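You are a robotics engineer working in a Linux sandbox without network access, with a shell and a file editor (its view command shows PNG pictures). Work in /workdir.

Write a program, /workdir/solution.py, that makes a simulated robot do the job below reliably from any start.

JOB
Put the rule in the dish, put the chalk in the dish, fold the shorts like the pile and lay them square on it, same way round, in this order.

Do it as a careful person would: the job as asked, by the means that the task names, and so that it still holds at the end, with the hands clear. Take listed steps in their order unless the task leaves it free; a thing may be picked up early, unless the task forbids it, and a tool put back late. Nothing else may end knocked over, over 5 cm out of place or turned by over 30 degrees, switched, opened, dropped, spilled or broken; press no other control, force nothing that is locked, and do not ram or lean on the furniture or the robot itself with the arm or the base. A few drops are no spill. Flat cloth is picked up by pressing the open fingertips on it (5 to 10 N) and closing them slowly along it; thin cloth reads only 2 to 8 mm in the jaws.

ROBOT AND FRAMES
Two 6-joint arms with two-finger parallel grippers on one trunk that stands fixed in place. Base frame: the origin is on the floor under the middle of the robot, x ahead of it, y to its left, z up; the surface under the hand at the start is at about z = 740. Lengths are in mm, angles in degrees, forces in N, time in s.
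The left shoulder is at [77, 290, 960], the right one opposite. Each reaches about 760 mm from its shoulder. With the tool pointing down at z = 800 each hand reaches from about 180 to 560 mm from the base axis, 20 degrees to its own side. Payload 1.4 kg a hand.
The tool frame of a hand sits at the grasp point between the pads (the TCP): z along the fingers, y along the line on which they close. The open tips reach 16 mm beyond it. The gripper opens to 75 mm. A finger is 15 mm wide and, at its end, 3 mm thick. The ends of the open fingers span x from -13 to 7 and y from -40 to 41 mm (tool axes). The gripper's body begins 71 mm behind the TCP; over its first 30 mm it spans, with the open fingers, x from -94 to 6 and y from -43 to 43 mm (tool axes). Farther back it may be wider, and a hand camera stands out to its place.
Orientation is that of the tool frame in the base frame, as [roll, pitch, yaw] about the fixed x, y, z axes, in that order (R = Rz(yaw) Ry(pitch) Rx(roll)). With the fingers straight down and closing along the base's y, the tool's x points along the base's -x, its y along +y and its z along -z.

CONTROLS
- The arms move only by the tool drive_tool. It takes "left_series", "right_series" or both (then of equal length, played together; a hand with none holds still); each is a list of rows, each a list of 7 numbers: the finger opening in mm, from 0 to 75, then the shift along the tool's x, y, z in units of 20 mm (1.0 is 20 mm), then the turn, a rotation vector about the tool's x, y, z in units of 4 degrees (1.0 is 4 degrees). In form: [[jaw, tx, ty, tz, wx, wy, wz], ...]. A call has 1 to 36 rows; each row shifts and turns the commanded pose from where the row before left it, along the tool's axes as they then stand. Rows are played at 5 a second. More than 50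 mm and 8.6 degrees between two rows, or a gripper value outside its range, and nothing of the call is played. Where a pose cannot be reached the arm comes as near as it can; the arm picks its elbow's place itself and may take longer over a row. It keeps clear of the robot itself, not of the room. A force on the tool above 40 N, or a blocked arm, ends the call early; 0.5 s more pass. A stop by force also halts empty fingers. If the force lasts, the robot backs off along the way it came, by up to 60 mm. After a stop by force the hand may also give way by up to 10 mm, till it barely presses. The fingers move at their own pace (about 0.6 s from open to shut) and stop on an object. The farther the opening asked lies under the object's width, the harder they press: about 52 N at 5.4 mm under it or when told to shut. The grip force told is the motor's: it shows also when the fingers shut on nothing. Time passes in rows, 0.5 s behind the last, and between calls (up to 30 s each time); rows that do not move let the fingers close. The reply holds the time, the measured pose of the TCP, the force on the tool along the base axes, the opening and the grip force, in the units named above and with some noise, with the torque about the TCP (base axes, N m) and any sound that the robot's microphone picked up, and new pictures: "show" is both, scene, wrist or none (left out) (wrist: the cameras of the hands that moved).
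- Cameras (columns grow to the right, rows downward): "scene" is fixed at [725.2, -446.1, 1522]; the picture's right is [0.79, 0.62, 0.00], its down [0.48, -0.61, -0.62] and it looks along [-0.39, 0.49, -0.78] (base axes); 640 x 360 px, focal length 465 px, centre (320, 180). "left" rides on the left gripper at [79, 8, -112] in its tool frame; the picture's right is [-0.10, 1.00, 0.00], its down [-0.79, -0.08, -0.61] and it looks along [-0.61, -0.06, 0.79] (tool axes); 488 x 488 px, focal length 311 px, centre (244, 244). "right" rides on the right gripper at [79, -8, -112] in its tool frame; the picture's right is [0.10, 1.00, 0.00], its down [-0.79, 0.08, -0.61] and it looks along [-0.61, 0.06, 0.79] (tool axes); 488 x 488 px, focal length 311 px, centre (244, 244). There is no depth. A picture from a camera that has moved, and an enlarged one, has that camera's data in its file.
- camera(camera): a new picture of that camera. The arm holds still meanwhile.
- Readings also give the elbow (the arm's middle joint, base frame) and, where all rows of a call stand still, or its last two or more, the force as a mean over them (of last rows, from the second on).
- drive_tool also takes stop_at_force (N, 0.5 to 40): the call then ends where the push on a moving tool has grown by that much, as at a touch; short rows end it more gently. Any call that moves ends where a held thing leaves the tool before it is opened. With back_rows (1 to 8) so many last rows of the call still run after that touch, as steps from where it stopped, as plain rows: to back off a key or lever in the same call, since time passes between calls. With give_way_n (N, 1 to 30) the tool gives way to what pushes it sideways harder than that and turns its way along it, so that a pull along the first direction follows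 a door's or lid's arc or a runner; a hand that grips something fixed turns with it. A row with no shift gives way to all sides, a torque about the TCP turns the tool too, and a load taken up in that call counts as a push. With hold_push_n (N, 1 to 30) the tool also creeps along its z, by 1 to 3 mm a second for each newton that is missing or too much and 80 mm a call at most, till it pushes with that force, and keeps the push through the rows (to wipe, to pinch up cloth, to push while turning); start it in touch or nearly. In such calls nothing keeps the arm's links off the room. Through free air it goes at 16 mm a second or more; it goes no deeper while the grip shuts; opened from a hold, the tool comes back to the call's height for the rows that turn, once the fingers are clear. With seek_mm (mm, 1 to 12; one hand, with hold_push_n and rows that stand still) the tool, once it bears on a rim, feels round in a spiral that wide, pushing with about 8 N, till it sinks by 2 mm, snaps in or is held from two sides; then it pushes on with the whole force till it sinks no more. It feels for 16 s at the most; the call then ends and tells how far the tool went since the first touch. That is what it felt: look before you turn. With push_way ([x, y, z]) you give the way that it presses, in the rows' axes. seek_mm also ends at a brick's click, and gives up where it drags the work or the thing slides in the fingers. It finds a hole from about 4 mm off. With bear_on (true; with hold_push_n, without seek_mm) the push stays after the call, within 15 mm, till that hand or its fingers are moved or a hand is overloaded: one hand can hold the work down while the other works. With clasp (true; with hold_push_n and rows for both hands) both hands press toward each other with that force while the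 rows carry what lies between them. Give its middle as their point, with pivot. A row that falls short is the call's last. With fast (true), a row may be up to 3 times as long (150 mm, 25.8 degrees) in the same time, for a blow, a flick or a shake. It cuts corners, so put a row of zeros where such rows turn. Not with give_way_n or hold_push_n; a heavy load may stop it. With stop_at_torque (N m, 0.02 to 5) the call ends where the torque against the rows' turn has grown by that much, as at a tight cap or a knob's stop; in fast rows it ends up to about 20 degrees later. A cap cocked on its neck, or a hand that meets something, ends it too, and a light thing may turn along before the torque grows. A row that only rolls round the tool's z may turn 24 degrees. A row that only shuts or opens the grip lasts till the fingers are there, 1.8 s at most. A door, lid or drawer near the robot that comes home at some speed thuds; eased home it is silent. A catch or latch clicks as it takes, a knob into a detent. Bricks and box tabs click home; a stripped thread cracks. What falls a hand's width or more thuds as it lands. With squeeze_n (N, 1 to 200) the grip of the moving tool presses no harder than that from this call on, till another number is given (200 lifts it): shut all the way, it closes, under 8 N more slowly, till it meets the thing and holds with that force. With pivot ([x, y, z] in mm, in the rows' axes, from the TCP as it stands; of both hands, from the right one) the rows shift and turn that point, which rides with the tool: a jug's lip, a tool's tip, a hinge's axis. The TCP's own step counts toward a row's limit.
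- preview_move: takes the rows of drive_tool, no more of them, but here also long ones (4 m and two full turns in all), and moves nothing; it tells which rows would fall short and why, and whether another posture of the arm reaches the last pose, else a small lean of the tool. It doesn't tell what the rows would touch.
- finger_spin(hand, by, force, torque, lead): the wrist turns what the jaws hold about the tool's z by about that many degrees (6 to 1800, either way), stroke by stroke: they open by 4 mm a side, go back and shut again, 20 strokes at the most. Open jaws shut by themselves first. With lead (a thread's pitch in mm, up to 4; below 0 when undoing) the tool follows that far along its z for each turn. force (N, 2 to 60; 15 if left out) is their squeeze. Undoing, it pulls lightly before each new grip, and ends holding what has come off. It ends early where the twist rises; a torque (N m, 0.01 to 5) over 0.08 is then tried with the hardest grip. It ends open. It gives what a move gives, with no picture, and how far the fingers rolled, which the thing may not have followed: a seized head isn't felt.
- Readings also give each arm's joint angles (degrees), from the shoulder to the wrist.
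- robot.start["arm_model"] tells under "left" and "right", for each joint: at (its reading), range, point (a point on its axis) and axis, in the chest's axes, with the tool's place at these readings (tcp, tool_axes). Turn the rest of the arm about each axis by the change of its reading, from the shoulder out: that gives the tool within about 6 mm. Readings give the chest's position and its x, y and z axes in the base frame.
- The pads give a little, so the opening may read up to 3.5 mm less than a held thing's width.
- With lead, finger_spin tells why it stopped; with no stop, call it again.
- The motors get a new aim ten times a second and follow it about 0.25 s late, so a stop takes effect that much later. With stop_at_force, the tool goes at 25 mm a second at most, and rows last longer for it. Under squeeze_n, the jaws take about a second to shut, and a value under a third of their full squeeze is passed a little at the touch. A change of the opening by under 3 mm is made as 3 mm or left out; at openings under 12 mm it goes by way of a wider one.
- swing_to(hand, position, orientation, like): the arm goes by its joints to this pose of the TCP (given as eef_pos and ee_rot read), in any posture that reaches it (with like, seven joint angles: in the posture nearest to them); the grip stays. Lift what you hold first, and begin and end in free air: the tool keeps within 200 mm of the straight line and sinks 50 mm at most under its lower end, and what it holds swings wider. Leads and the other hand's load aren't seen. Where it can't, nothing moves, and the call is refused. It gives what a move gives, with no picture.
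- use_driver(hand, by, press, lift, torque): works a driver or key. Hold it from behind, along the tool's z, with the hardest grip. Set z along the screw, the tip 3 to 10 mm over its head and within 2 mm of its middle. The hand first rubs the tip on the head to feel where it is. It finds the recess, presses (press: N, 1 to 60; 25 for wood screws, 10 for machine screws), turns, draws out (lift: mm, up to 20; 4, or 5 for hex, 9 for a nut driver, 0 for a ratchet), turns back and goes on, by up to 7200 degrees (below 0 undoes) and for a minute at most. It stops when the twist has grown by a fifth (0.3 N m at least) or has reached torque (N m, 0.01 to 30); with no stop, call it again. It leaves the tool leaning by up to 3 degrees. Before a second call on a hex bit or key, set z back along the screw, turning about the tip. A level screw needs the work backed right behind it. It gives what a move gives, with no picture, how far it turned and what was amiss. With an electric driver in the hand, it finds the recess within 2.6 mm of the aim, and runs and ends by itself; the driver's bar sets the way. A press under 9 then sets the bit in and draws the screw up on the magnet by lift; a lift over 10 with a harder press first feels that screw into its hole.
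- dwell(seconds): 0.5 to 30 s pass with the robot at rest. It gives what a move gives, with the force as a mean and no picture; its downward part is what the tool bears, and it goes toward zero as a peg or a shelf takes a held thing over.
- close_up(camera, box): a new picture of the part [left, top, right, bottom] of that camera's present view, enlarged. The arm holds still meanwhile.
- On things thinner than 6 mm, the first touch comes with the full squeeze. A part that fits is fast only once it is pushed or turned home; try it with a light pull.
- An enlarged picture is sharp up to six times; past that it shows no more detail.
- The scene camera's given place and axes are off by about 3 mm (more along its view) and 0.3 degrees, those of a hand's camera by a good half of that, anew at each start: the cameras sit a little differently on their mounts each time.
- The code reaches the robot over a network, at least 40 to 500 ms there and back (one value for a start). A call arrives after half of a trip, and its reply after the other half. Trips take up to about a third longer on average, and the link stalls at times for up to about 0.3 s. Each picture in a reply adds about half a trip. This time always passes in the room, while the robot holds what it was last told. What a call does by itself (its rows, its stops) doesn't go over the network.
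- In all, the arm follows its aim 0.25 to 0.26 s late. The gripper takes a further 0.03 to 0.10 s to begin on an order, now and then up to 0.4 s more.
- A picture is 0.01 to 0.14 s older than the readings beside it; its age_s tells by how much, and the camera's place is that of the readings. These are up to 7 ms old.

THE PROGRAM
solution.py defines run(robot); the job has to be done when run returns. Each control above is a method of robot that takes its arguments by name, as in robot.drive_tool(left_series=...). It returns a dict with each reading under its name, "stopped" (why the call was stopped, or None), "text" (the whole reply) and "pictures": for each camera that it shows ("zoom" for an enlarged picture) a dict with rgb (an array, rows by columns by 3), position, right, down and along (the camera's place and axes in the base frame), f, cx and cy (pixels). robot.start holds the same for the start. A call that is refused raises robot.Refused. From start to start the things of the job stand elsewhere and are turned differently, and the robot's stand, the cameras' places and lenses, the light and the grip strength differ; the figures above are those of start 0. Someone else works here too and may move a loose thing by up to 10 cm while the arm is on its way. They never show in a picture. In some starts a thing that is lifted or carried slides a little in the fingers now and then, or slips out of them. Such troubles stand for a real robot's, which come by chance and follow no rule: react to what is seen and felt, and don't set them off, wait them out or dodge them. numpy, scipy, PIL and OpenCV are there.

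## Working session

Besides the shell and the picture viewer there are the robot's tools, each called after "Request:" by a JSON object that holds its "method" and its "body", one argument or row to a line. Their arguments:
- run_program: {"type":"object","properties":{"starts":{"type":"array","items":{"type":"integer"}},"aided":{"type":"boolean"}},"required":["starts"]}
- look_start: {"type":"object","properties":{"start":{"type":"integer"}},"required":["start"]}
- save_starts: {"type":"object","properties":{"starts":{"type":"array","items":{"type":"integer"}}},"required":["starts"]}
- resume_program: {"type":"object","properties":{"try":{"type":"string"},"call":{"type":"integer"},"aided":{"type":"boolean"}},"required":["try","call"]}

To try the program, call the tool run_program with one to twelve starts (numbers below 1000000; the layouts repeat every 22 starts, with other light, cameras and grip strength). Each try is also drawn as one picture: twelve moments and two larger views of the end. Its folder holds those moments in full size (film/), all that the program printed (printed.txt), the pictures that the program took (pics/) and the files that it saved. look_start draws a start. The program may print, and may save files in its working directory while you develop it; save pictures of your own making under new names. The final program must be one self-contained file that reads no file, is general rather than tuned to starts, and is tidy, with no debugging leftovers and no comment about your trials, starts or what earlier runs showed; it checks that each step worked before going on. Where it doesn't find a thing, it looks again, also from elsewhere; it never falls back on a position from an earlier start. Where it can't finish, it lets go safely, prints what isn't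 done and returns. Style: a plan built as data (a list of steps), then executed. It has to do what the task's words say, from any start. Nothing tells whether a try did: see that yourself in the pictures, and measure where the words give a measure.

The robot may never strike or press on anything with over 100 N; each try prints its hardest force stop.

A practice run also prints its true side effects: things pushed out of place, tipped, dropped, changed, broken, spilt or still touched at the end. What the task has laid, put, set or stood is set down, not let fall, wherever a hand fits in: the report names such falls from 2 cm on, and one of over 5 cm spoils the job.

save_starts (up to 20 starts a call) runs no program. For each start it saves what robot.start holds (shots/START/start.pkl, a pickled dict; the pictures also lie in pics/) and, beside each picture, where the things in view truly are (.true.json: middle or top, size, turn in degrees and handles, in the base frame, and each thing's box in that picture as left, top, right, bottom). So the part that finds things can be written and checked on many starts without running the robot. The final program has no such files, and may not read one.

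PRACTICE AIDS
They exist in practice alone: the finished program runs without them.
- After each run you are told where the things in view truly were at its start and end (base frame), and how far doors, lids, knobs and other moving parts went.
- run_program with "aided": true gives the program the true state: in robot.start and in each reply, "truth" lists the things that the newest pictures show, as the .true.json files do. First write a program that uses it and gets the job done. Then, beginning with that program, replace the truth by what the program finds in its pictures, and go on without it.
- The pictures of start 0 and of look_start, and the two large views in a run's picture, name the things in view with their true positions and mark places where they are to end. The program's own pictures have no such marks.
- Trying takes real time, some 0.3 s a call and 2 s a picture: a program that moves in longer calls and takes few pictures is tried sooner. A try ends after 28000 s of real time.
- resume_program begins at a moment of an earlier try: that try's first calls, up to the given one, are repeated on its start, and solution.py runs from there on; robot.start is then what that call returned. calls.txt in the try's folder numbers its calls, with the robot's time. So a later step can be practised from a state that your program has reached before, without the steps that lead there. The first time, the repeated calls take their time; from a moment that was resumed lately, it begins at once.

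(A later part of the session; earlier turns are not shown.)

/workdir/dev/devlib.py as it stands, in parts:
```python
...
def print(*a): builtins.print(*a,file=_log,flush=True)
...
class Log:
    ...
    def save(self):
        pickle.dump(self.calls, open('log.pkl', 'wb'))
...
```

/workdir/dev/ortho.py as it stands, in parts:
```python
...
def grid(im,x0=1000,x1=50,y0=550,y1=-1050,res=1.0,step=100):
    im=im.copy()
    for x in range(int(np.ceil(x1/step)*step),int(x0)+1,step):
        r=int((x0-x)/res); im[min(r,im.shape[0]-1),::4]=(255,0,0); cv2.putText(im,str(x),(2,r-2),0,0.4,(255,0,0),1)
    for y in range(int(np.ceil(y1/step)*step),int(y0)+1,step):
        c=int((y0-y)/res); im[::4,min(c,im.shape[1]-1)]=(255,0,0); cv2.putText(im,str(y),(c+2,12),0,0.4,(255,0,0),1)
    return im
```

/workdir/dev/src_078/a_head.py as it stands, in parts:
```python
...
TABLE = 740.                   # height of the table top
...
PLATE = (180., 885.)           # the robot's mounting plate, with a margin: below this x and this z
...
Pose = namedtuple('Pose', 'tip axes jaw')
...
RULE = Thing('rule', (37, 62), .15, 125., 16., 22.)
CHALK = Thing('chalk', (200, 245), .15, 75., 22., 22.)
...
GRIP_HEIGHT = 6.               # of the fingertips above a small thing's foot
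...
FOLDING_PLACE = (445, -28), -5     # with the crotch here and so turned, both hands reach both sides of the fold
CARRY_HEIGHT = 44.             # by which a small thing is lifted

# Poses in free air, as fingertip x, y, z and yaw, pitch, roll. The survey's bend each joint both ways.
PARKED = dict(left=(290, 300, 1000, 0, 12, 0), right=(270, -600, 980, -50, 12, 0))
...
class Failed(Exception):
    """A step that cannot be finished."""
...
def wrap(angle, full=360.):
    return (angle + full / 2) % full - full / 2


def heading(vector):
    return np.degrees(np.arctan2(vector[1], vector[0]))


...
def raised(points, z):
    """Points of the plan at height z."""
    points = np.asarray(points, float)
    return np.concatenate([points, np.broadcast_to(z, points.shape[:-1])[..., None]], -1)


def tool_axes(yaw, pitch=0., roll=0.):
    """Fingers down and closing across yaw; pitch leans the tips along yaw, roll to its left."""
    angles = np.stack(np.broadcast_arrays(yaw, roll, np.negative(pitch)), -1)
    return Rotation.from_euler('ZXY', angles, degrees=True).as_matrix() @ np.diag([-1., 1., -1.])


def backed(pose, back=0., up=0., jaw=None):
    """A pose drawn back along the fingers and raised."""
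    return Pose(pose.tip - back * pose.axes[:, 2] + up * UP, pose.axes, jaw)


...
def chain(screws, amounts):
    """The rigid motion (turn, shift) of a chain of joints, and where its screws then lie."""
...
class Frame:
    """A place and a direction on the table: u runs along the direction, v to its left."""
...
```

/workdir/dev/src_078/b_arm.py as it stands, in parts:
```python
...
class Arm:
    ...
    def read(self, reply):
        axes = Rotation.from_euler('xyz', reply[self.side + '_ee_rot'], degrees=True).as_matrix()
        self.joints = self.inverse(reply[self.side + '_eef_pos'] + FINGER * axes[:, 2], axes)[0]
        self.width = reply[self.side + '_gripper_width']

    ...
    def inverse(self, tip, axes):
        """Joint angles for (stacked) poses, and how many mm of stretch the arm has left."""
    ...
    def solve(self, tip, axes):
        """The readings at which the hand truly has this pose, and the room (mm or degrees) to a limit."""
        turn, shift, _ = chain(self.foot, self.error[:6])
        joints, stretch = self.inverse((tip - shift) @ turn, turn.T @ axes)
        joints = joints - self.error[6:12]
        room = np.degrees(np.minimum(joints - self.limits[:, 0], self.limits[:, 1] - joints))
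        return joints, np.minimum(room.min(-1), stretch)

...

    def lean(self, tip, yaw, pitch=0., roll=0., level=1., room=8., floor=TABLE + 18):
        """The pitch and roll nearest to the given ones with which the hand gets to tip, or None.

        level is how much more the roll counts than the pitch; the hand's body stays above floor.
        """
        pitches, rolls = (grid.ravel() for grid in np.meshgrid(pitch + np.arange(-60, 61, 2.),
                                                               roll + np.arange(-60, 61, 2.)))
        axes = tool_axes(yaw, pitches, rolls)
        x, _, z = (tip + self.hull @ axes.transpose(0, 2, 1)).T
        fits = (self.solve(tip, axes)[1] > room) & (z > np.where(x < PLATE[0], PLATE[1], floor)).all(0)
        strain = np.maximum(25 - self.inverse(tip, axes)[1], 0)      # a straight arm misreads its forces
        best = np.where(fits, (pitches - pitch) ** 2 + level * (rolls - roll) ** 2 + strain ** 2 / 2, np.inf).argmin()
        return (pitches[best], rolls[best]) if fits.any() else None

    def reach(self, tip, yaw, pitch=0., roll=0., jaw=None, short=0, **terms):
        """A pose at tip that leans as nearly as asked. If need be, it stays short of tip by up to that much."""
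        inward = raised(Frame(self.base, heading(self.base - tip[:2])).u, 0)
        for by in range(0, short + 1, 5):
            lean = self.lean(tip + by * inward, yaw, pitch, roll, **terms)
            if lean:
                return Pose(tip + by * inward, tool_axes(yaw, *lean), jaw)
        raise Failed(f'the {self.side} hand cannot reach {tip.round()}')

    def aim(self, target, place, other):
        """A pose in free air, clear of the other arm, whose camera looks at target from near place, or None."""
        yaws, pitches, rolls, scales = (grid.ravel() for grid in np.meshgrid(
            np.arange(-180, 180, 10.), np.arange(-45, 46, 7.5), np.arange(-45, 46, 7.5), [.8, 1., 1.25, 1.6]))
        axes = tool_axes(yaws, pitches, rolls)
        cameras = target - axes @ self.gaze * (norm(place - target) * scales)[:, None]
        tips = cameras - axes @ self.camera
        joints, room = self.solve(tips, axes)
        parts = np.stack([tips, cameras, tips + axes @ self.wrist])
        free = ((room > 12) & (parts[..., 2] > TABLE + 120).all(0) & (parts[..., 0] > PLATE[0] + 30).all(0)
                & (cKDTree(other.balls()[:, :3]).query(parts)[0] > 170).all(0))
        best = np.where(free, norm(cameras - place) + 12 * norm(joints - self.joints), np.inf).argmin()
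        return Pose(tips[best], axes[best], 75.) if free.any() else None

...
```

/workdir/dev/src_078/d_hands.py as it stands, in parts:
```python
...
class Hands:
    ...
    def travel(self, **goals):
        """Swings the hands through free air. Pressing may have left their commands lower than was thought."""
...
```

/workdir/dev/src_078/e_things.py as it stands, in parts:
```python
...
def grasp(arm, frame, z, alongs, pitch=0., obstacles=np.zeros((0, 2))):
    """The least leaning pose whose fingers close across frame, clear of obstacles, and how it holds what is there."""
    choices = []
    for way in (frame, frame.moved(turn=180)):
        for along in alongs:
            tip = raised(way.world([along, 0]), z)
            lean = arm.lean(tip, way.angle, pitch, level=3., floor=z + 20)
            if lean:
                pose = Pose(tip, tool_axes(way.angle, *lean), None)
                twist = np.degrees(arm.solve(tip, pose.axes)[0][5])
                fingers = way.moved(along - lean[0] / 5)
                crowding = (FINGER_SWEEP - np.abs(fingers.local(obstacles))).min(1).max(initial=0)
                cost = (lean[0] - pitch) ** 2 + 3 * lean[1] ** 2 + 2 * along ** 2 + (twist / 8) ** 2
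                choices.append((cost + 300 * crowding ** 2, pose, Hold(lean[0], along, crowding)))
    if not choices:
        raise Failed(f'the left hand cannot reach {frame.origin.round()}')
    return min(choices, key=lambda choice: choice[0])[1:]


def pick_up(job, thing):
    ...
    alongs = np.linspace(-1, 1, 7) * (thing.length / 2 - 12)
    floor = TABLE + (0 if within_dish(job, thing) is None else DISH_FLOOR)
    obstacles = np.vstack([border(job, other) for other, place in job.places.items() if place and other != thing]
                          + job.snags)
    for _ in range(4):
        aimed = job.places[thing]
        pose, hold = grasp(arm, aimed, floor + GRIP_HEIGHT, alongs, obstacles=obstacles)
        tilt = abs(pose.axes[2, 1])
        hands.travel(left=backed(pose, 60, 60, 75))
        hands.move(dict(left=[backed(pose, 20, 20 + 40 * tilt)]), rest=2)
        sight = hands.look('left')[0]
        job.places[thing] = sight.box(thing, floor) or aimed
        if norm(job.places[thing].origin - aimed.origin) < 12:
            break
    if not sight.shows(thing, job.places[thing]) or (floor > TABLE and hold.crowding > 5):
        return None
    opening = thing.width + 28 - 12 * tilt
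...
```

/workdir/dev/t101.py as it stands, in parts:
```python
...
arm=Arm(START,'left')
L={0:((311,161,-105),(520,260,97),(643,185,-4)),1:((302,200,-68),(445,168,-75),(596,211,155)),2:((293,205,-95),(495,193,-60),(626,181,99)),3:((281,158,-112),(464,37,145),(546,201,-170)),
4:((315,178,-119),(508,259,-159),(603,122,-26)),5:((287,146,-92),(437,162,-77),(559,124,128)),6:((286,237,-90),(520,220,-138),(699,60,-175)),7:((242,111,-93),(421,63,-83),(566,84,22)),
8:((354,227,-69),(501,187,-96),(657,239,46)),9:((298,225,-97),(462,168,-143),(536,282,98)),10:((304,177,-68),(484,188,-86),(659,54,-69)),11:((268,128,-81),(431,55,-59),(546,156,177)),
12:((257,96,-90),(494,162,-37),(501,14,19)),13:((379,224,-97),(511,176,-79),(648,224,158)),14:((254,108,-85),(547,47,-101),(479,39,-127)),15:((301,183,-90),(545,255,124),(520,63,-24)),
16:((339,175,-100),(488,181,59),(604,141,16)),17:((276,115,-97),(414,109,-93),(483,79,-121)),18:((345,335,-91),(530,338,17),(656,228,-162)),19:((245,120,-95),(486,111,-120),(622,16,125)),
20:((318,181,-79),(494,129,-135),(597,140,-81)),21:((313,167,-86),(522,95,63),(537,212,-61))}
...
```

View /workdir/view/s.png

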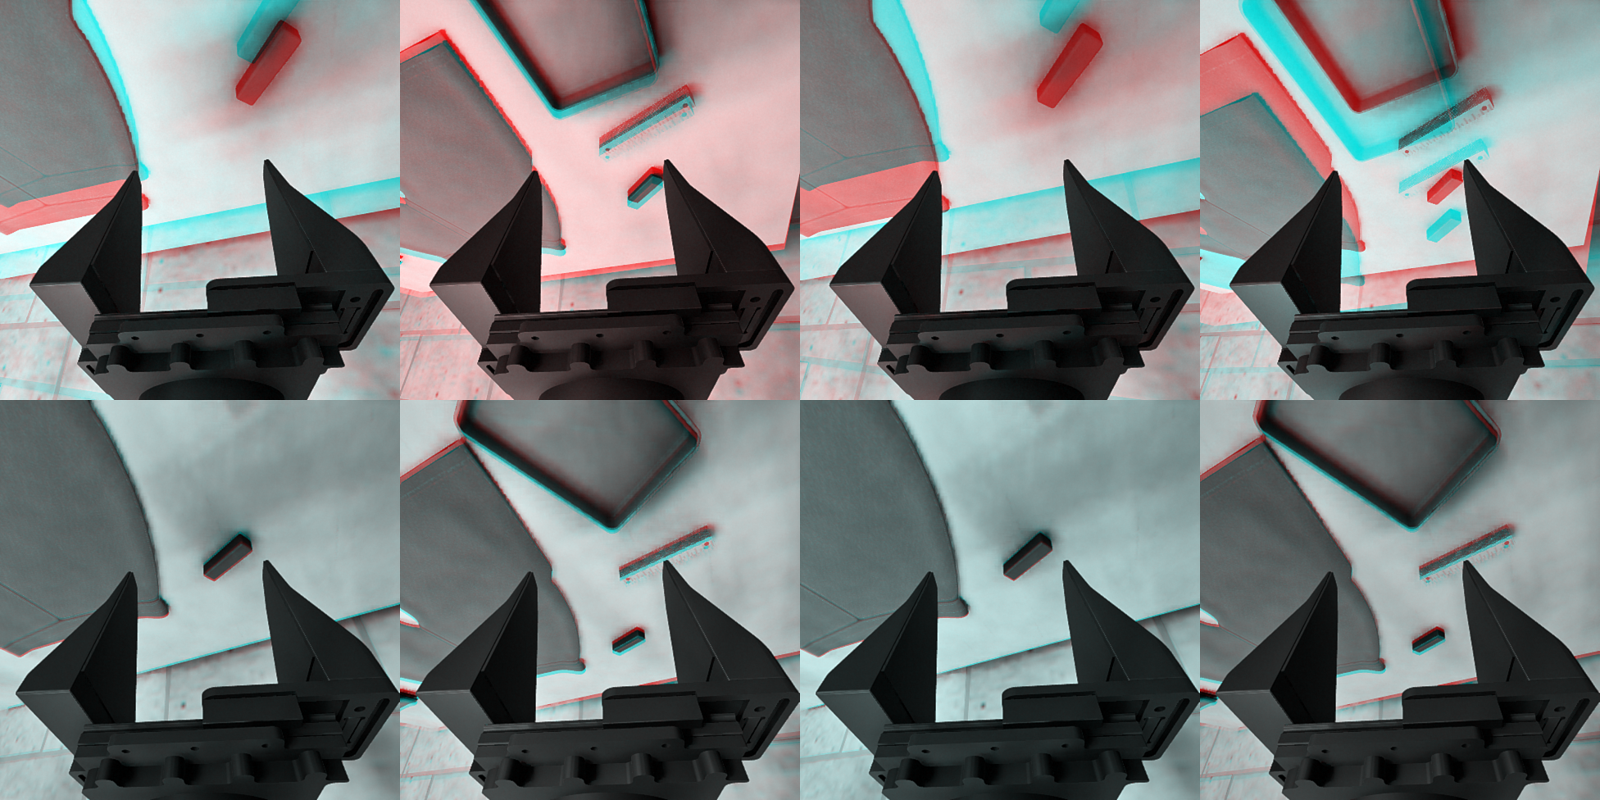

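```bash
cd /workdir && python3 - <<'EOF'
from PIL import Image
import glob,numpy as np
W=Image.new('RGB',(4*400,400))
for r,run in enumerate(('089_start533',)):
    fs=sorted(glob.glob(f'runs/{run}/pics/*_left.png'))[-16:-8]
    print(fs)
    for k in range(4):
        a=np.array(Image.open(fs[2*k]).convert('L')); b=np.array(Image.open(fs[2*k+1]).convert('L'))
        W.paste(Image.fromarray(np.dstack([a,b,b])).resize((400,400)),(k*400,r*400))
W.save('view/s.png')
EOF
sed -n '/^def calibrate/,/^def /p' src/c_vision.py; ls dev/*.py | grep -v -E '/(t|e)[0-9]+'
```

```text
['runs/089_start533/pics/006_left.png', 'runs/089_start533/pics/009_left.png', 'runs/089_start533/pics/011_left.png', 'runs/089_start533/pics/014_left.png', 'runs/089_start533/pics/016_left.png', 'runs/089_start533/pics/019_left.png', 'runs/089_start533/pics/021_left.png', 'runs/089_start533/pics/024_left.png']
def calibrate(sights, within=None, gates=(50, 40, 30, 20, 12, 8, 5, 5)):
    """Finds the errors of arms and scene camera that make all sights agree on the cloth's outline."""
    holders = list(dict.fromkeys(sight.holder for sight in sights))
    parts = [holder.error for holder in holders] + [sight.slack for sight in sights]
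    spread = np.concatenate([holder.spread for holder in holders] + [sight.holder.jitter for sight in sights])
    columns = np.split(np.arange(len(spread)), np.cumsum([len(part) for part in parts])[:-1])
    for gate in gates:
        views = []
        for index, sight in enumerate(sights):
            rim = sight.rim(TABLE + 4)
            if within is not None:
                rim = Rim(*(part[within(rim.points)] for part in rim))
            if len(rim.points) > 10:
                plane = raised(rim.normals, rim.slopes)
                own = np.r_[columns[holders.index(sight.holder)], columns[len(holders) + index]]
                effects = np.zeros((len(plane), len(spread)))
                effects[:, own] = np.c_[np.cross(raised(rim.points, TABLE + 4), plane), plane] @ sight.screws.T
                views.append((rim, effects))
        matrix, pull = np.diag(spread ** -2), -np.concatenate(parts) / spread ** 2
        for index, (rim, effects) in enumerate(views):
            for other, other_effects in views[:index]:
                nearest, near = pairs(rim, other.points, other.normals, gate)
                misses = ((rim.points - other.points[nearest]) * rim.normals).sum(1)
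                noise = rim.blur ** 2 + other.blur[nearest] ** 2
                weights = near / (noise + misses ** 2 * noise / (noise + gate ** 2 / 9)) / (3 * len(views))
                rows = effects - other_effects[nearest]
                matrix += rows.T @ (rows * weights[:, None])
                pull -= rows.T @ (misses * weights)
        change = np.linalg.solve(matrix, pull)
        for part, own in zip(parts, columns):
            part += change[own]
        for sight in sights:
            sight.correct()


def patches(sights, z=TABLE + 4, cell=2.):
dev/bal.py
dev/ct.py
dev/devlib.py
dev/endfilm.py
dev/ends.py
dev/fin.py
dev/judge.py
dev/kin.py
dev/last.py
dev/lib.py
dev/lint.py
dev/off.py
dev/ol.py
dev/ortho.py
dev/p1.py
dev/pics.py
dev/pv.py
dev/r1.py
dev/s1.py
dev/s1c.py
dev/s1d.py
dev/s2.py
dev/score.py
dev/sheet.py
dev/tl.py
dev/tow2.py
dev/towdata.py
dev/towfit.py
dev/truepose.py
dev/v.py
```

View /workdir/view/s.png

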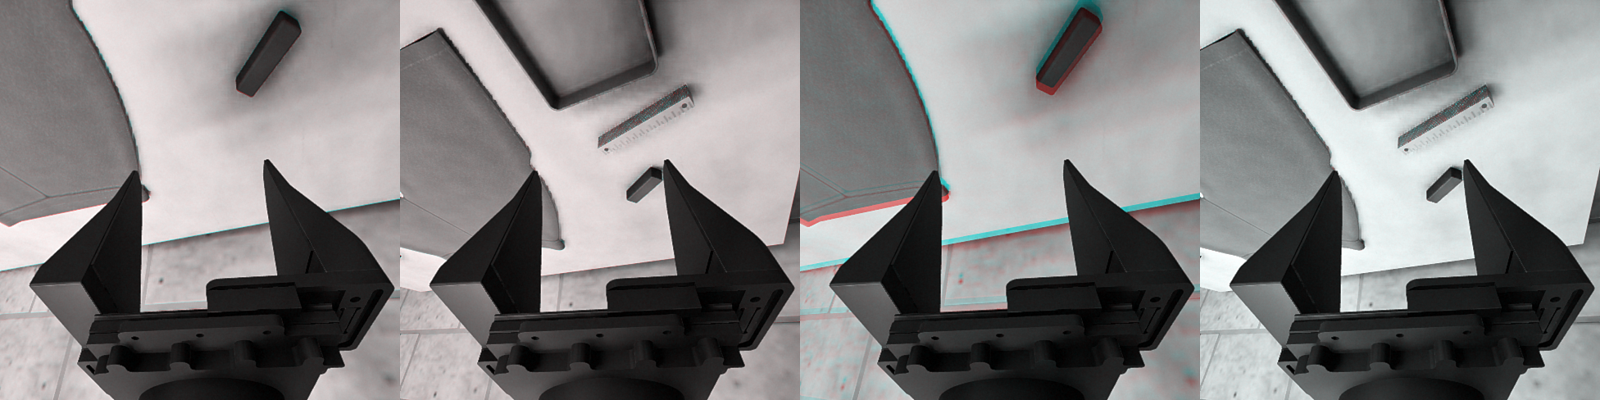

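```bash
cd /workdir && cp -r src dev/src_work_backup && python3 - <<'EOF'
s=open('src/b_arm.py').read()
old=s[s.index("    def lean(self"):s.index("    def reach(self")]
new='''    def lean(self, tip, yaw, pitch=0., roll=0., level=1., room=8., floor=TABLE + 18, spare=0.):
        """The pitch and roll nearest to the given ones with which the hand gets to tip, or None.

        level is how much more the roll counts than the pitch; the hand's body stays above floor,
        and the arm has at least spare mm of stretch left.
        """
        pitches, rolls = (grid.ravel() for grid in np.meshgrid(pitch + np.arange(-60, 61, 2.),
                                                               roll + np.arange(-60, 61, 2.)))
        axes = tool_axes(yaw, pitches, rolls)
        x, _, z = (tip + self.hull @ axes.transpose(0, 2, 1)).T
        stretch = self.inverse(tip, axes)[1]
        fits = ((self.solve(tip, axes)[1] > room) & (stretch > spare)
                & (z > np.where(x < PLATE[0], PLATE[1], floor)).all(0))
        strain = np.maximum(25 - stretch, 0)      # a straight arm misreads its forces
        best = np.where(fits, (pitches - pitch) ** 2 + level * (rolls - roll) ** 2 + strain ** 2 / 2, np.inf).argmin()
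        return (pitches[best], rolls[best]) if fits.any() else None

'''
open('src/b_arm.py','w').write(s.replace(old,new))
s=open('src/e_things.py').read()
s=s.replace("level=3., floor=z + 20)","level=3., floor=z + 20, spare=SPARE_STRETCH)")
open('src/e_things.py','w').write(s)
s=open('src/a_head.py').read()
s=s.replace("CARRY_HEIGHT = 44.             # by which a small thing is lifted\n","CARRY_HEIGHT = 44.             # by which a small thing is lifted\nSPARE_STRETCH = 28.            # kept at a small thing: a nearly straight arm strays far from its readings as it moves\n")
open('src/a_head.py','w').write(s)
EOF
cat > dev/t103.py <<'EOF'
exec(open('/workdir/dev/t101.py').read().split("if __name__")[0])
for k in L:
    out=[]
    for thing,p in ((RULE,L[k][1]),(CHALK,L[k][2])):
      row=[]
      for SPARE_STRETCH in (0,28):
        fr=Frame(p[:2],wrap(p[2],180))
        pose,hold=grasp(arm,fr,TABLE+GRIP_HEIGHT,np.linspace(-1,1,7)*(thing.length/2-12)); tilt=abs(pose.axes[2,1])
        S=[arm.inverse(*q[:2])[1] for q in (backed(pose,60,60),backed(pose,20,20+40*tilt),pose,backed(pose,0,44))]
        row.append('p%3d r%3d a%3d s %3d %3d %3d %3d'%(hold.pitch,np.degrees(np.arcsin(tilt)),hold.along,*S))
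      out.append(row[0]+(' -> '+row[1] if row[1]!=row[0] else ' '*38))
    print('%2d'%k,' | '.join(out))
EOF
python3 dev/t103.py
```

```text
 0 p  0 r  0 a  0 s  35  56  61  55                                       | p 26 r  2 a  0 s  18  18  14   9 -> p 30 r  0 a  0 s  39  36  30  25
 1 p  0 r  0 a  0 s  72  95 101  94                                       | p 16 r  2 a  0 s  12  20  20  14 -> p 18 r  2 a  0 s  22  30  29  23
 2 p  0 r  0 a  0 s  28  49  54  48                                       | p -6 r  8 a  0 s   0   9  11   6 -> p -6 r 11 a  0 s  20  27  28  23
 3 p  4 r  0 a  0 s   5  22  26  20 -> p  6 r  0 a  0 s  15  31  35  28 | p  6 r  0 a  0 s   3  19  22  16 -> p  8 r  0 a  0 s  12  27  30  24
 4 p  0 r  0 a  0 s  19  39  44  38                                       | p 22 r  0 a  0 s  16  20  17  12 -> p 24 r  2 a  0 s  29  31  28  22
 5 p  0 r  0 a  0 s  78 100 106 100                                       | p 12 r  2 a  0 s   5  16  18  12 -> p 14 r  4 a  0 s  20  30  31  25
 6 p  0 r  0 a  0 s  14  33  39  33                                       | p 44 r 10 a -8 s  38  21   9   8 -> p 42 r 16 a-25 s  58  40  28  26
 7 p  0 r  0 a  0 s  45  67  72  66                                       | p 16 r  4 a  0 s   6  16  17  11 -> p 18 r  6 a  0 s  22  29  29  24
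 8 p  0 r  0 a  0 s  43  64  70  64                                       | p 24 r 10 a  0 s   9  11   9   4 -> p 26 r 14 a  0 s  33  31  28  23
 9 p  0 r  0 a  0 s  56  78  84  77                                       | p  0 r  0 a  0 s  22  43  48  42                                      
10 p  0 r  0 a  0 s  52  73  79  73                                       | p 36 r 13 a  0 s  24  16   9   5 -> p 42 r 13 a -8 s  47  36  28  26
11 p  0 r  0 a  0 s  24  44  49  43                                       | p  8 r  0 a  0 s   2  16  19  13 -> p 10 r  0 a  0 s  12  26  28  22
12 p  0 r  0 a  0 s  12  32  37  31                                       | p  8 r  4 a  0 s   1  14  17  11 -> p 12 r  4 a  0 s  14  27  29  23
13 p  0 r  0 a  0 s  20  40  45  39                                       | p 26 r  1 a  0 s  18  18  14   9 -> p 30 r  0 a  0 s  37  35  29  24
14 p -4 r  4 a  0 s   0  14  17  12 -> p -8 r  6 a  0 s  13  26  29  24 | p  0 r  0 a  0 s  10  29  34  29                                      
15 p  2 r  0 a  0 s   1  19  24  18 -> p  4 r  0 a  0 s   7  25  30  24 | p 10 r  0 a  0 s   3  16  17  11 -> p 14 r  0 a  0 s  24  35  35  29
16 p  0 r  0 a  0 s  49  70  76  69                                       | p 20 r  4 a  0 s  12  17  16  11 -> p 22 r  6 a  0 s  27  30  29  23
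17 p  0 r  0 a  0 s  81 104 111 104                                       | p  0 r  0 a  0 s  26  47  52  46                                      
18 p  2 r  0 a  0 s   5  23  28  22                                       | p 26 r  4 a  0 s  11  12   8   3 -> p 32 r  4 a  0 s  41  37  31  27
19 p  0 r  0 a  0 s  35  56  61  55                                       | p 32 r  7 a  0 s  21  15   8   4 -> p 36 r  8 a -8 s  47  38  30  27
20 p  0 r  0 a  0 s  23  43  48  42                                       | p -6 r  3 a  0 s   1  14  17  12 -> p -8 r  6 a  0 s  14  26  28  23
21 p  0 r  0 a  0 s   0  19  24  19 -> p  0 r  1 a  0 s  10  28  33  27 | p  2 r  0 a  0 s   2  21  26  20 -> p  4 r  0 a  0 s   9  27  32  26
```

```bash
cd /workdir && grep -n "solve(" src/*.py && python3 - <<'EOF'
s=open('src/b_arm.py').read()
old=s[s.index("    def lean(self"):s.index("    def reach(self")]
new='''    def lean(self, tip, yaw, pitch=0., roll=0., level=1., room=8., floor=TABLE + 18, spare=0.):
        """The pitch and roll nearest to the given ones with which the hand gets to tip, or None.

        level is how much more the roll counts than the pitch. The hand's body stays above floor,
        and the arm keeps spare mm of stretch if it can.
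        """
        pitches, rolls = (grid.ravel() for grid in np.meshgrid(pitch + np.arange(-60, 61, 2.),
                                                               roll + np.arange(-60, 61, 2.)))
        axes = tool_axes(yaw, pitches, rolls)
        x, _, z = (tip + self.hull @ axes.transpose(0, 2, 1)).T
        _, rooms, stretch = self.solve(tip, axes)
        fits = (rooms > room) & (z > np.where(x < PLATE[0], PLATE[1], floor)).all(0)
        nominal = self.inverse(tip, axes)[1]      # a straight arm misreads its forces
        strain = np.maximum(25 - nominal, 0) ** 2 / 2 + 40 * np.maximum(spare - np.minimum(stretch, nominal), 0) ** 2
        best = np.where(fits, (pitches - pitch) ** 2 + level * (rolls - roll) ** 2 + strain, np.inf).argmin()
        return (pitches[best], rolls[best]) if fits.any() else None

'''
s=s.replace(old,new)
s=s.replace('''"""The readings at which the hand truly has this pose, and the room (mm or degrees) to a limit."""''','''"""The readings at which the hand truly has this pose, the room (mm or degrees) to a limit, and the stretch."""''')
s=s.replace("return joints, np.minimum(room.min(-1), stretch)","return joints, np.minimum(room.min(-1), stretch), stretch")
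s=s.replace("joints, room = self.solve(tips, axes)","joints, room, _ = self.solve(tips, axes)")
s=s.replace("floor=TABLE + 18, spare=0.):","floor=TABLE + 18, spare=-np.inf):")
open('src/b_arm.py','w').write(s)
EOF
sed -i 's/for SPARE_STRETCH in (0,28)/for SPARE_STRETCH in (-99,26)/' dev/t103.py; python3 dev/t103.py
```

```text
src/b_arm.py:71:    def solve(self, tip, axes):
src/b_arm.py:112:        fits = ((self.solve(tip, axes)[1] > room) & (stretch > spare)
src/b_arm.py:134:        joints, room = self.solve(tips, axes)
src/b_arm.py:158:            way = self.solve(*first[:2])[0] * (1 - parts) + self.solve(*last[:2])[0] * parts
src/b_arm.py:162:            way = self.solve(first.tip * (1 - parts) + last.tip * parts, axes)[0]
src/c_vision.py:178:        change = np.linalg.solve(matrix, pull)
src/e_things.py:104:                twist = np.degrees(arm.solve(tip, pose.axes)[0][5])
 0 p  0 r  0 a  0 s  35  56  61  55                                       | p 26 r  2 a  0 s  18  18  14   9 -> p 30 r  0 a  0 s  39  36  30  25
 1 p  0 r  0 a  0 s  72  95 101  94                                       | p 16 r  2 a  0 s  12  20  20  14 -> p 18 r  0 a  0 s  19  27  26  21
 2 p  0 r  0 a  0 s  28  49  54  48                                       | p -6 r  8 a  0 s   0   9  11   6 -> p -4 r 12 a  0 s  16  25  26  21
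 3 p  4 r  0 a  0 s   5  22  26  20                                       | p  6 r  0 a  0 s   3  19  22  16 -> p  6 r  2 a  0 s   6  22  25  19
 4 p  0 r  0 a  0 s  19  39  44  38                                       | p 22 r  0 a  0 s  16  20  17  12 -> p 24 r  0 a  0 s  27  30  26  21
 5 p  0 r  0 a  0 s  78 100 106 100                                       | p 12 r  2 a  0 s   5  16  18  12 -> p 14 r  1 a  0 s  14  25  26  20
 6 p  0 r  0 a  0 s  14  33  39  33                                       | p 44 r 10 a -8 s  38  21   9   8 -> p 42 r 18 a-17 s  55  35  23  22
 7 p  0 r  0 a  0 s  45  67  72  66                                       | p 16 r  4 a  0 s   6  16  17  11 -> p 18 r  6 a  0 s  22  29  29  24
 8 p  0 r  0 a  0 s  43  64  70  64                                       | p 24 r 10 a  0 s   9  11   9   4 -> p 28 r 12 a  0 s  31  29  26  21
 9 p  0 r  0 a  0 s  56  78  84  77                                       | p  0 r  0 a  0 s  22  43  48  42                                      
10 p  0 r  0 a  0 s  52  73  79  73                                       | p 36 r 13 a  0 s  24  16   9   5 -> p 38 r 16 a -8 s  43  33  25  22
11 p  0 r  0 a  0 s  24  44  49  43                                       | p  8 r  0 a  0 s   2  16  19  13 -> p 10 r  0 a  0 s  12  26  28  22
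12 p  0 r  0 a  0 s  12  32  37  31                                       | p  8 r  4 a  0 s   1  14  17  11 -> p 12 r  4 a  0 s  14  27  29  23
13 p  0 r  0 a  0 s  20  40  45  39                                       | p 26 r  1 a  0 s  18  18  14   9 -> p 28 r  4 a  0 s  32  30  25  20
14 p -4 r  4 a  0 s   0  14  17  12 -> p -4 r  6 a  0 s   9  23  26  20 | p  0 r  0 a  0 s  10  29  34  29                                      
15 p  2 r  0 a  0 s   1  19  24  18 -> p  4 r  0 a  0 s   7  25  30  24 | p 10 r  0 a  0 s   3  16  17  11 -> p 12 r  0 a  0 s  13  25  26  20
16 p  0 r  0 a  0 s  49  70  76  69                                       | p 20 r  4 a  0 s  12  17  16  11 -> p 24 r  2 a  0 s  24  28  26  21
17 p  0 r  0 a  0 s  81 104 111 104                                       | p  0 r  0 a  0 s  26  47  52  46                                      
18 p  2 r  0 a  0 s   5  23  28  22                                       | p 26 r  4 a  0 s  11  12   8   3 -> p 30 r  6 a  0 s  36  33  27  23
19 p  0 r  0 a  0 s  35  56  61  55                                       | p 32 r  7 a  0 s  21  15   8   4 -> p 36 r  6 a -8 s  41  34  26  22
20 p  0 r  0 a  0 s  23  43  48  42                                       | p -6 r  3 a  0 s   1  14  17  12 -> p -8 r  6 a  0 s  14  26  28  23
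21 p  0 r  0 a  0 s   0  19  24  19 -> p  2 r  0 a  0 s   1  20  25  19 | p  2 r  0 a  0 s   2  21  26  20                                      
```

```bash
cd /workdir && python3 - <<'EOF'
s=open('src/b_arm.py').read()
old=s[s.index("    def lean(self"):s.index("    def aim(self")]
new='''    def lean(self, tip, yaw, pitch=0., roll=0., level=1., bent=.5, room=8., floor=TABLE + 18):
        """The pitch and roll nearest to the given ones with which the hand gets to tip, or None.

        Against the pitch, the roll counts level times and a lack of spare stretch bent times.
        The hand's body stays above floor.
        """
        pitches, rolls = (grid.ravel() for grid in np.meshgrid(pitch + np.arange(-60, 61, 2.),
                                                               roll + np.arange(-60, 61, 2.)))
        axes = tool_axes(yaw, pitches, rolls)
        x, _, z = (tip + self.hull @ axes.transpose(0, 2, 1)).T
        fits = (self.solve(tip, axes)[1] > room) & (z > np.where(x < PLATE[0], PLATE[1], floor)).all(0)
        costs = (pitches - pitch) ** 2 + level * (rolls - roll) ** 2 + bent * self.strain(tip, axes) ** 2
        best = np.where(fits, costs, np.inf).argmin()
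        return (pitches[best], rolls[best]) if fits.any() else None

    def strain(self, tip, axes):
        """How much of its spare stretch the arm lacks at (stacked) poses, truly or by its readings."""
        turn, shift, _ = chain(self.foot, self.error[:6])
        stretch = np.minimum(self.inverse(tip, axes)[1], self.inverse((tip - shift) @ turn, turn.T @ axes)[1])
        return np.maximum(SPARE_STRETCH - stretch, 0)

    def inward(self, tip):
        return raised(Frame(self.base, heading(self.base - tip[:2])).u, 0)

    def eased(self, pose):
        """A pose drawn in till the arm has its spare stretch."""
        return pose._replace(tip=pose.tip + self.strain(*pose[:2]) * self.inward(pose.tip))

    def reach(self, tip, yaw, pitch=0., roll=0., jaw=None, short=0, **terms):
        """A pose at tip that leans as nearly as asked. If need be, it stays short of tip by up to that much."""
        for near in tip + np.outer(range(0, short + 1, 5), self.inward(tip)):
            lean = self.lean(near, yaw, pitch, roll, **terms)
            if lean:
                return Pose(near, tool_axes(yaw, *lean), jaw)
        raise Failed(f'the {self.side} hand cannot reach {tip.round()}')

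'''
s=s.replace(old,new)
s=s.replace('''"""The readings at which the hand truly has this pose, the room (mm or degrees) to a limit, and the stretch."""''','''"""The readings at which the hand truly has this pose, and the room (mm or degrees) to a limit."""''')
s=s.replace("return joints, np.minimum(room.min(-1), stretch), stretch","return joints, np.minimum(room.min(-1), stretch)")
s=s.replace("joints, room, _ = self.solve(tips, axes)","joints, room = self.solve(tips, axes)")
open('src/b_arm.py','w').write(s)
s=open('src/e_things.py').read()
s=s.replace("level=3., floor=z + 20, spare=SPARE_STRETCH)","level=3., bent=40., floor=z + 20)")
s=s.replace("hands.travel(left=backed(pose, 60, 60, 75))","hands.travel(left=arm.eased(backed(pose, 60, 60, 75)))")
open('src/e_things.py','w').write(s)
s=open('src/a_head.py').read()
import re
s=re.sub(r"SPARE_STRETCH = .*\n","SPARE_STRETCH = 25.            # an arm with less left misreads its forces, and strays from its readings as it moves\n",s)
open('src/a_head.py','w').write(s)
EOF
diff -r src dev/src_078; sed -i 's/for SPARE_STRETCH in (-99,26)/for SPARE_STRETCH in (25,25)/; s/(backed(pose,60,60),/(arm.eased(backed(pose,60,60)),/' dev/t103.py; python3 dev/t103.py; python3 dev/t101.py
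```

```text
diff -r src/a_head.py dev/src_078/a_head.py
46d45
< SPARE_STRETCH = 25.            # an arm with less left misreads its forces, and strays from its readings as it moves
diff -r src/b_arm.py dev/src_078/b_arm.py
101c101
<     def lean(self, tip, yaw, pitch=0., roll=0., level=1., bent=.5, room=8., floor=TABLE + 18):
---
>     def lean(self, tip, yaw, pitch=0., roll=0., level=1., room=8., floor=TABLE + 18):
104,105c104
<         Against the pitch, the roll counts level times and a lack of spare stretch bent times.
<         The hand's body stays above floor.
---
>         level is how much more the roll counts than the pitch; the hand's body stays above floor.
112,113c111,112
<         costs = (pitches - pitch) ** 2 + level * (rolls - roll) ** 2 + bent * self.strain(tip, axes) ** 2
<         best = np.where(fits, costs, np.inf).argmin()
---
>         strain = np.maximum(25 - self.inverse(tip, axes)[1], 0)      # a straight arm misreads its forces
>         best = np.where(fits, (pitches - pitch) ** 2 + level * (rolls - roll) ** 2 + strain ** 2 / 2, np.inf).argmin()
116,128d114
<     def strain(self, tip, axes):
<         """How much of its spare stretch the arm lacks at (stacked) poses, truly or by its readings."""
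<         turn, shift, _ = chain(self.foot, self.error[:6])
<         stretch = np.minimum(self.inverse(tip, axes)[1], self.inverse((tip - shift) @ turn, turn.T @ axes)[1])
<         return np.maximum(SPARE_STRETCH - stretch, 0)
< 
<     def inward(self, tip):
<         return raised(Frame(self.base, heading(self.base - tip[:2])).u, 0)
< 
<     def eased(self, pose):
<         """A pose drawn in till the arm has its spare stretch."""
<         return pose._replace(tip=pose.tip + self.strain(*pose[:2]) * self.inward(pose.tip))
< 
131,132c117,119
<         for near in tip + np.outer(range(0, short + 1, 5), self.inward(tip)):
<             lean = self.lean(near, yaw, pitch, roll, **terms)
---
>         inward = raised(Frame(self.base, heading(self.base - tip[:2])).u, 0)
>         for by in range(0, short + 1, 5):
>             lean = self.lean(tip + by * inward, yaw, pitch, roll, **terms)
134c121
<                 return Pose(near, tool_axes(yaw, *lean), jaw)
---
>                 return Pose(tip + by * inward, tool_axes(yaw, *lean), jaw)
diff -r src/e_things.py dev/src_078/e_things.py
101c101
<             lean = arm.lean(tip, way.angle, pitch, level=3., bent=40., floor=z + 20)
---
>             lean = arm.lean(tip, way.angle, pitch, level=3., floor=z + 20)
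125c125
<         hands.travel(left=arm.eased(backed(pose, 60, 60, 75)))
---
>         hands.travel(left=backed(pose, 60, 60, 75))
 0 p  0 r  0 a  0 s  35  56  61  55                                       | p 28 r  4 a  0 s  31  28  23  19                                      
 1 p  0 r  0 a  0 s  72  95 101  94                                       | p 18 r  0 a  0 s  24  27  26  21                                      
 2 p  0 r  0 a  0 s  28  49  54  48                                       | p-12 r 10 a  0 s  24  25  25  21                                      
 3 p  4 r  0 a  0 s  23  22  26  20                                       | p  6 r  2 a  0 s  23  22  25  19                                      
 4 p  0 r  0 a  0 s  24  39  44  38                                       | p 24 r  0 a  0 s  27  30  26  21                                      
 5 p  0 r  0 a  0 s  78 100 106 100                                       | p 14 r  1 a  0 s  24  25  26  20                                      
 6 p  0 r  0 a  0 s  24  33  39  33                                       | p 42 r 18 a-17 s  55  35  23  22                                      
 7 p  0 r  0 a  0 s  45  67  72  66                                       | p 18 r  6 a  0 s  24  29  29  24                                      
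 8 p  0 r  0 a  0 s  43  64  70  64                                       | p 30 r 10 a  0 s  28  27  24  19                                      
 9 p  0 r  0 a  0 s  56  78  84  77                                       | p  0 r  0 a  0 s  24  43  48  42                                      
10 p  0 r  0 a  0 s  52  73  79  73                                       | p 38 r 16 a -8 s  43  33  25  22                                      
11 p  0 r  0 a  0 s  24  44  49  43                                       | p 10 r  0 a  0 s  24  26  28  22                                      
12 p  0 r  0 a  0 s  24  32  37  31                                       | p  8 r  6 a  0 s  24  22  24  18                                      
13 p  0 r  0 a  0 s  24  40  45  39                                       | p 28 r  4 a  0 s  32  30  25  20                                      
14 p -2 r  6 a  0 s  24  21  24  19                                       | p  0 r  0 a  0 s  24  29  34  29                                      
15 p  0 r  2 a  0 s  23  20  24  19                                       | p 12 r  0 a  0 s  24  25  26  20                                      
16 p  0 r  0 a  0 s  49  70  76  69                                       | p 22 r  4 a  0 s  24  25  24  18                                      
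17 p  0 r  0 a  0 s  81 104 111 104                                       | p  0 r  0 a  0 s  26  47  52  46                                      
18 p  2 r  0 a  0 s  23  23  28  22                                       | p 30 r  4 a  0 s  31  29  23  19                                      
19 p  0 r  0 a  0 s  35  56  61  55                                       | p 36 r  6 a -8 s  41  34  26  22                                      
20 p  0 r  0 a  0 s  24  43  48  42                                       | p -8 r  6 a  0 s  24  26  28  23                                      
21 p  0 r  0 a  0 s  23  19  24  19                                       | p  2 r  0 a  0 s  23  21  26  20                                      
0 rule pitch   0>  0 tip z 790..797 clearance  20 | chalk pitch  28> 14 tip z 790..816 clearance  20
1 rule pitch   0>  0 tip z 790..796 clearance  18 | chalk pitch  18>  4 tip z 790..812 clearance  19
2 rule pitch   0>  0 tip z 790..800 clearance  20 | chalk pitch -12>-12 tip z 786..794 clearance   9
3 rule pitch   4>  2 tip z 790..805 clearance  20 | chalk pitch   6>  2 tip z 790..806 clearance  20
4 rule pitch   0>  0 tip z 790..799 clearance  20 | chalk pitch  24> 24 tip z 790..815 clearance  20
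5 rule pitch   0>  0 tip z 790..795 clearance  18 | chalk pitch  14>  0 tip z 790..809 clearance  20
6 rule pitch   0>  0 tip z 790..804 clearance  20 | chalk pitch  42>  0 tip z 790..831 clearance  19
7 rule pitch   0>  0 tip z 790..797 clearance  20 | chalk pitch  18>  0 tip z 790..809 clearance  19
8 rule pitch   0>  0 tip z 790..795 clearance  19 | chalk pitch  30> 30 tip z 790..816 clearance  18
9 rule pitch   0>  0 tip z 790..798 clearance  20 | chalk pitch   0>  0 tip z 790..802 clearance  20
10 rule pitch   0>  0 tip z 790..797 clearance  20 | chalk pitch  38>  2 tip z 790..822 clearance  19
11 rule pitch   0>  0 tip z 790..799 clearance  20 | chalk pitch  10>  0 tip z 790..809 clearance  20
12 rule pitch   0>  0 tip z 790..799 clearance  20 | chalk pitch   8>  0 tip z 790..806 clearance  19
13 rule pitch   0>  0 tip z 790..796 clearance  18 | chalk pitch  28> 28 tip z 790..810 clearance  19
14 rule pitch  -2> -2 tip z 790..798 clearance  19 | chalk pitch   0>  0 tip z 790..803 clearance  20
15 rule pitch   0>  0 tip z 790..801 clearance  20 | chalk pitch  12>  6 tip z 790..810 clearance  20
16 rule pitch   0>  0 tip z 790..795 clearance  18 | chalk pitch  22> 22 tip z 790..811 clearance  19
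17 rule pitch   0>  0 tip z 790..794 clearance  18 | chalk pitch   0>  0 tip z 790..799 clearance  20
18 rule pitch   2>  2 tip z 790..801 clearance  20 | chalk pitch  30> 30 tip z 790..817 clearance  19
19 rule pitch   0>  0 tip z 790..798 clearance  20 | chalk pitch  36>  0 tip z 790..822 clearance  20
20 rule pitch   0>  0 tip z 790..798 clearance  20 | chalk pitch  -8> -8 tip z 790..794 clearance  16
21 rule pitch   0>  0 tip z 790..800 clearance  20 | chalk pitch   2>  2 tip z 790..803 clearance  20
```

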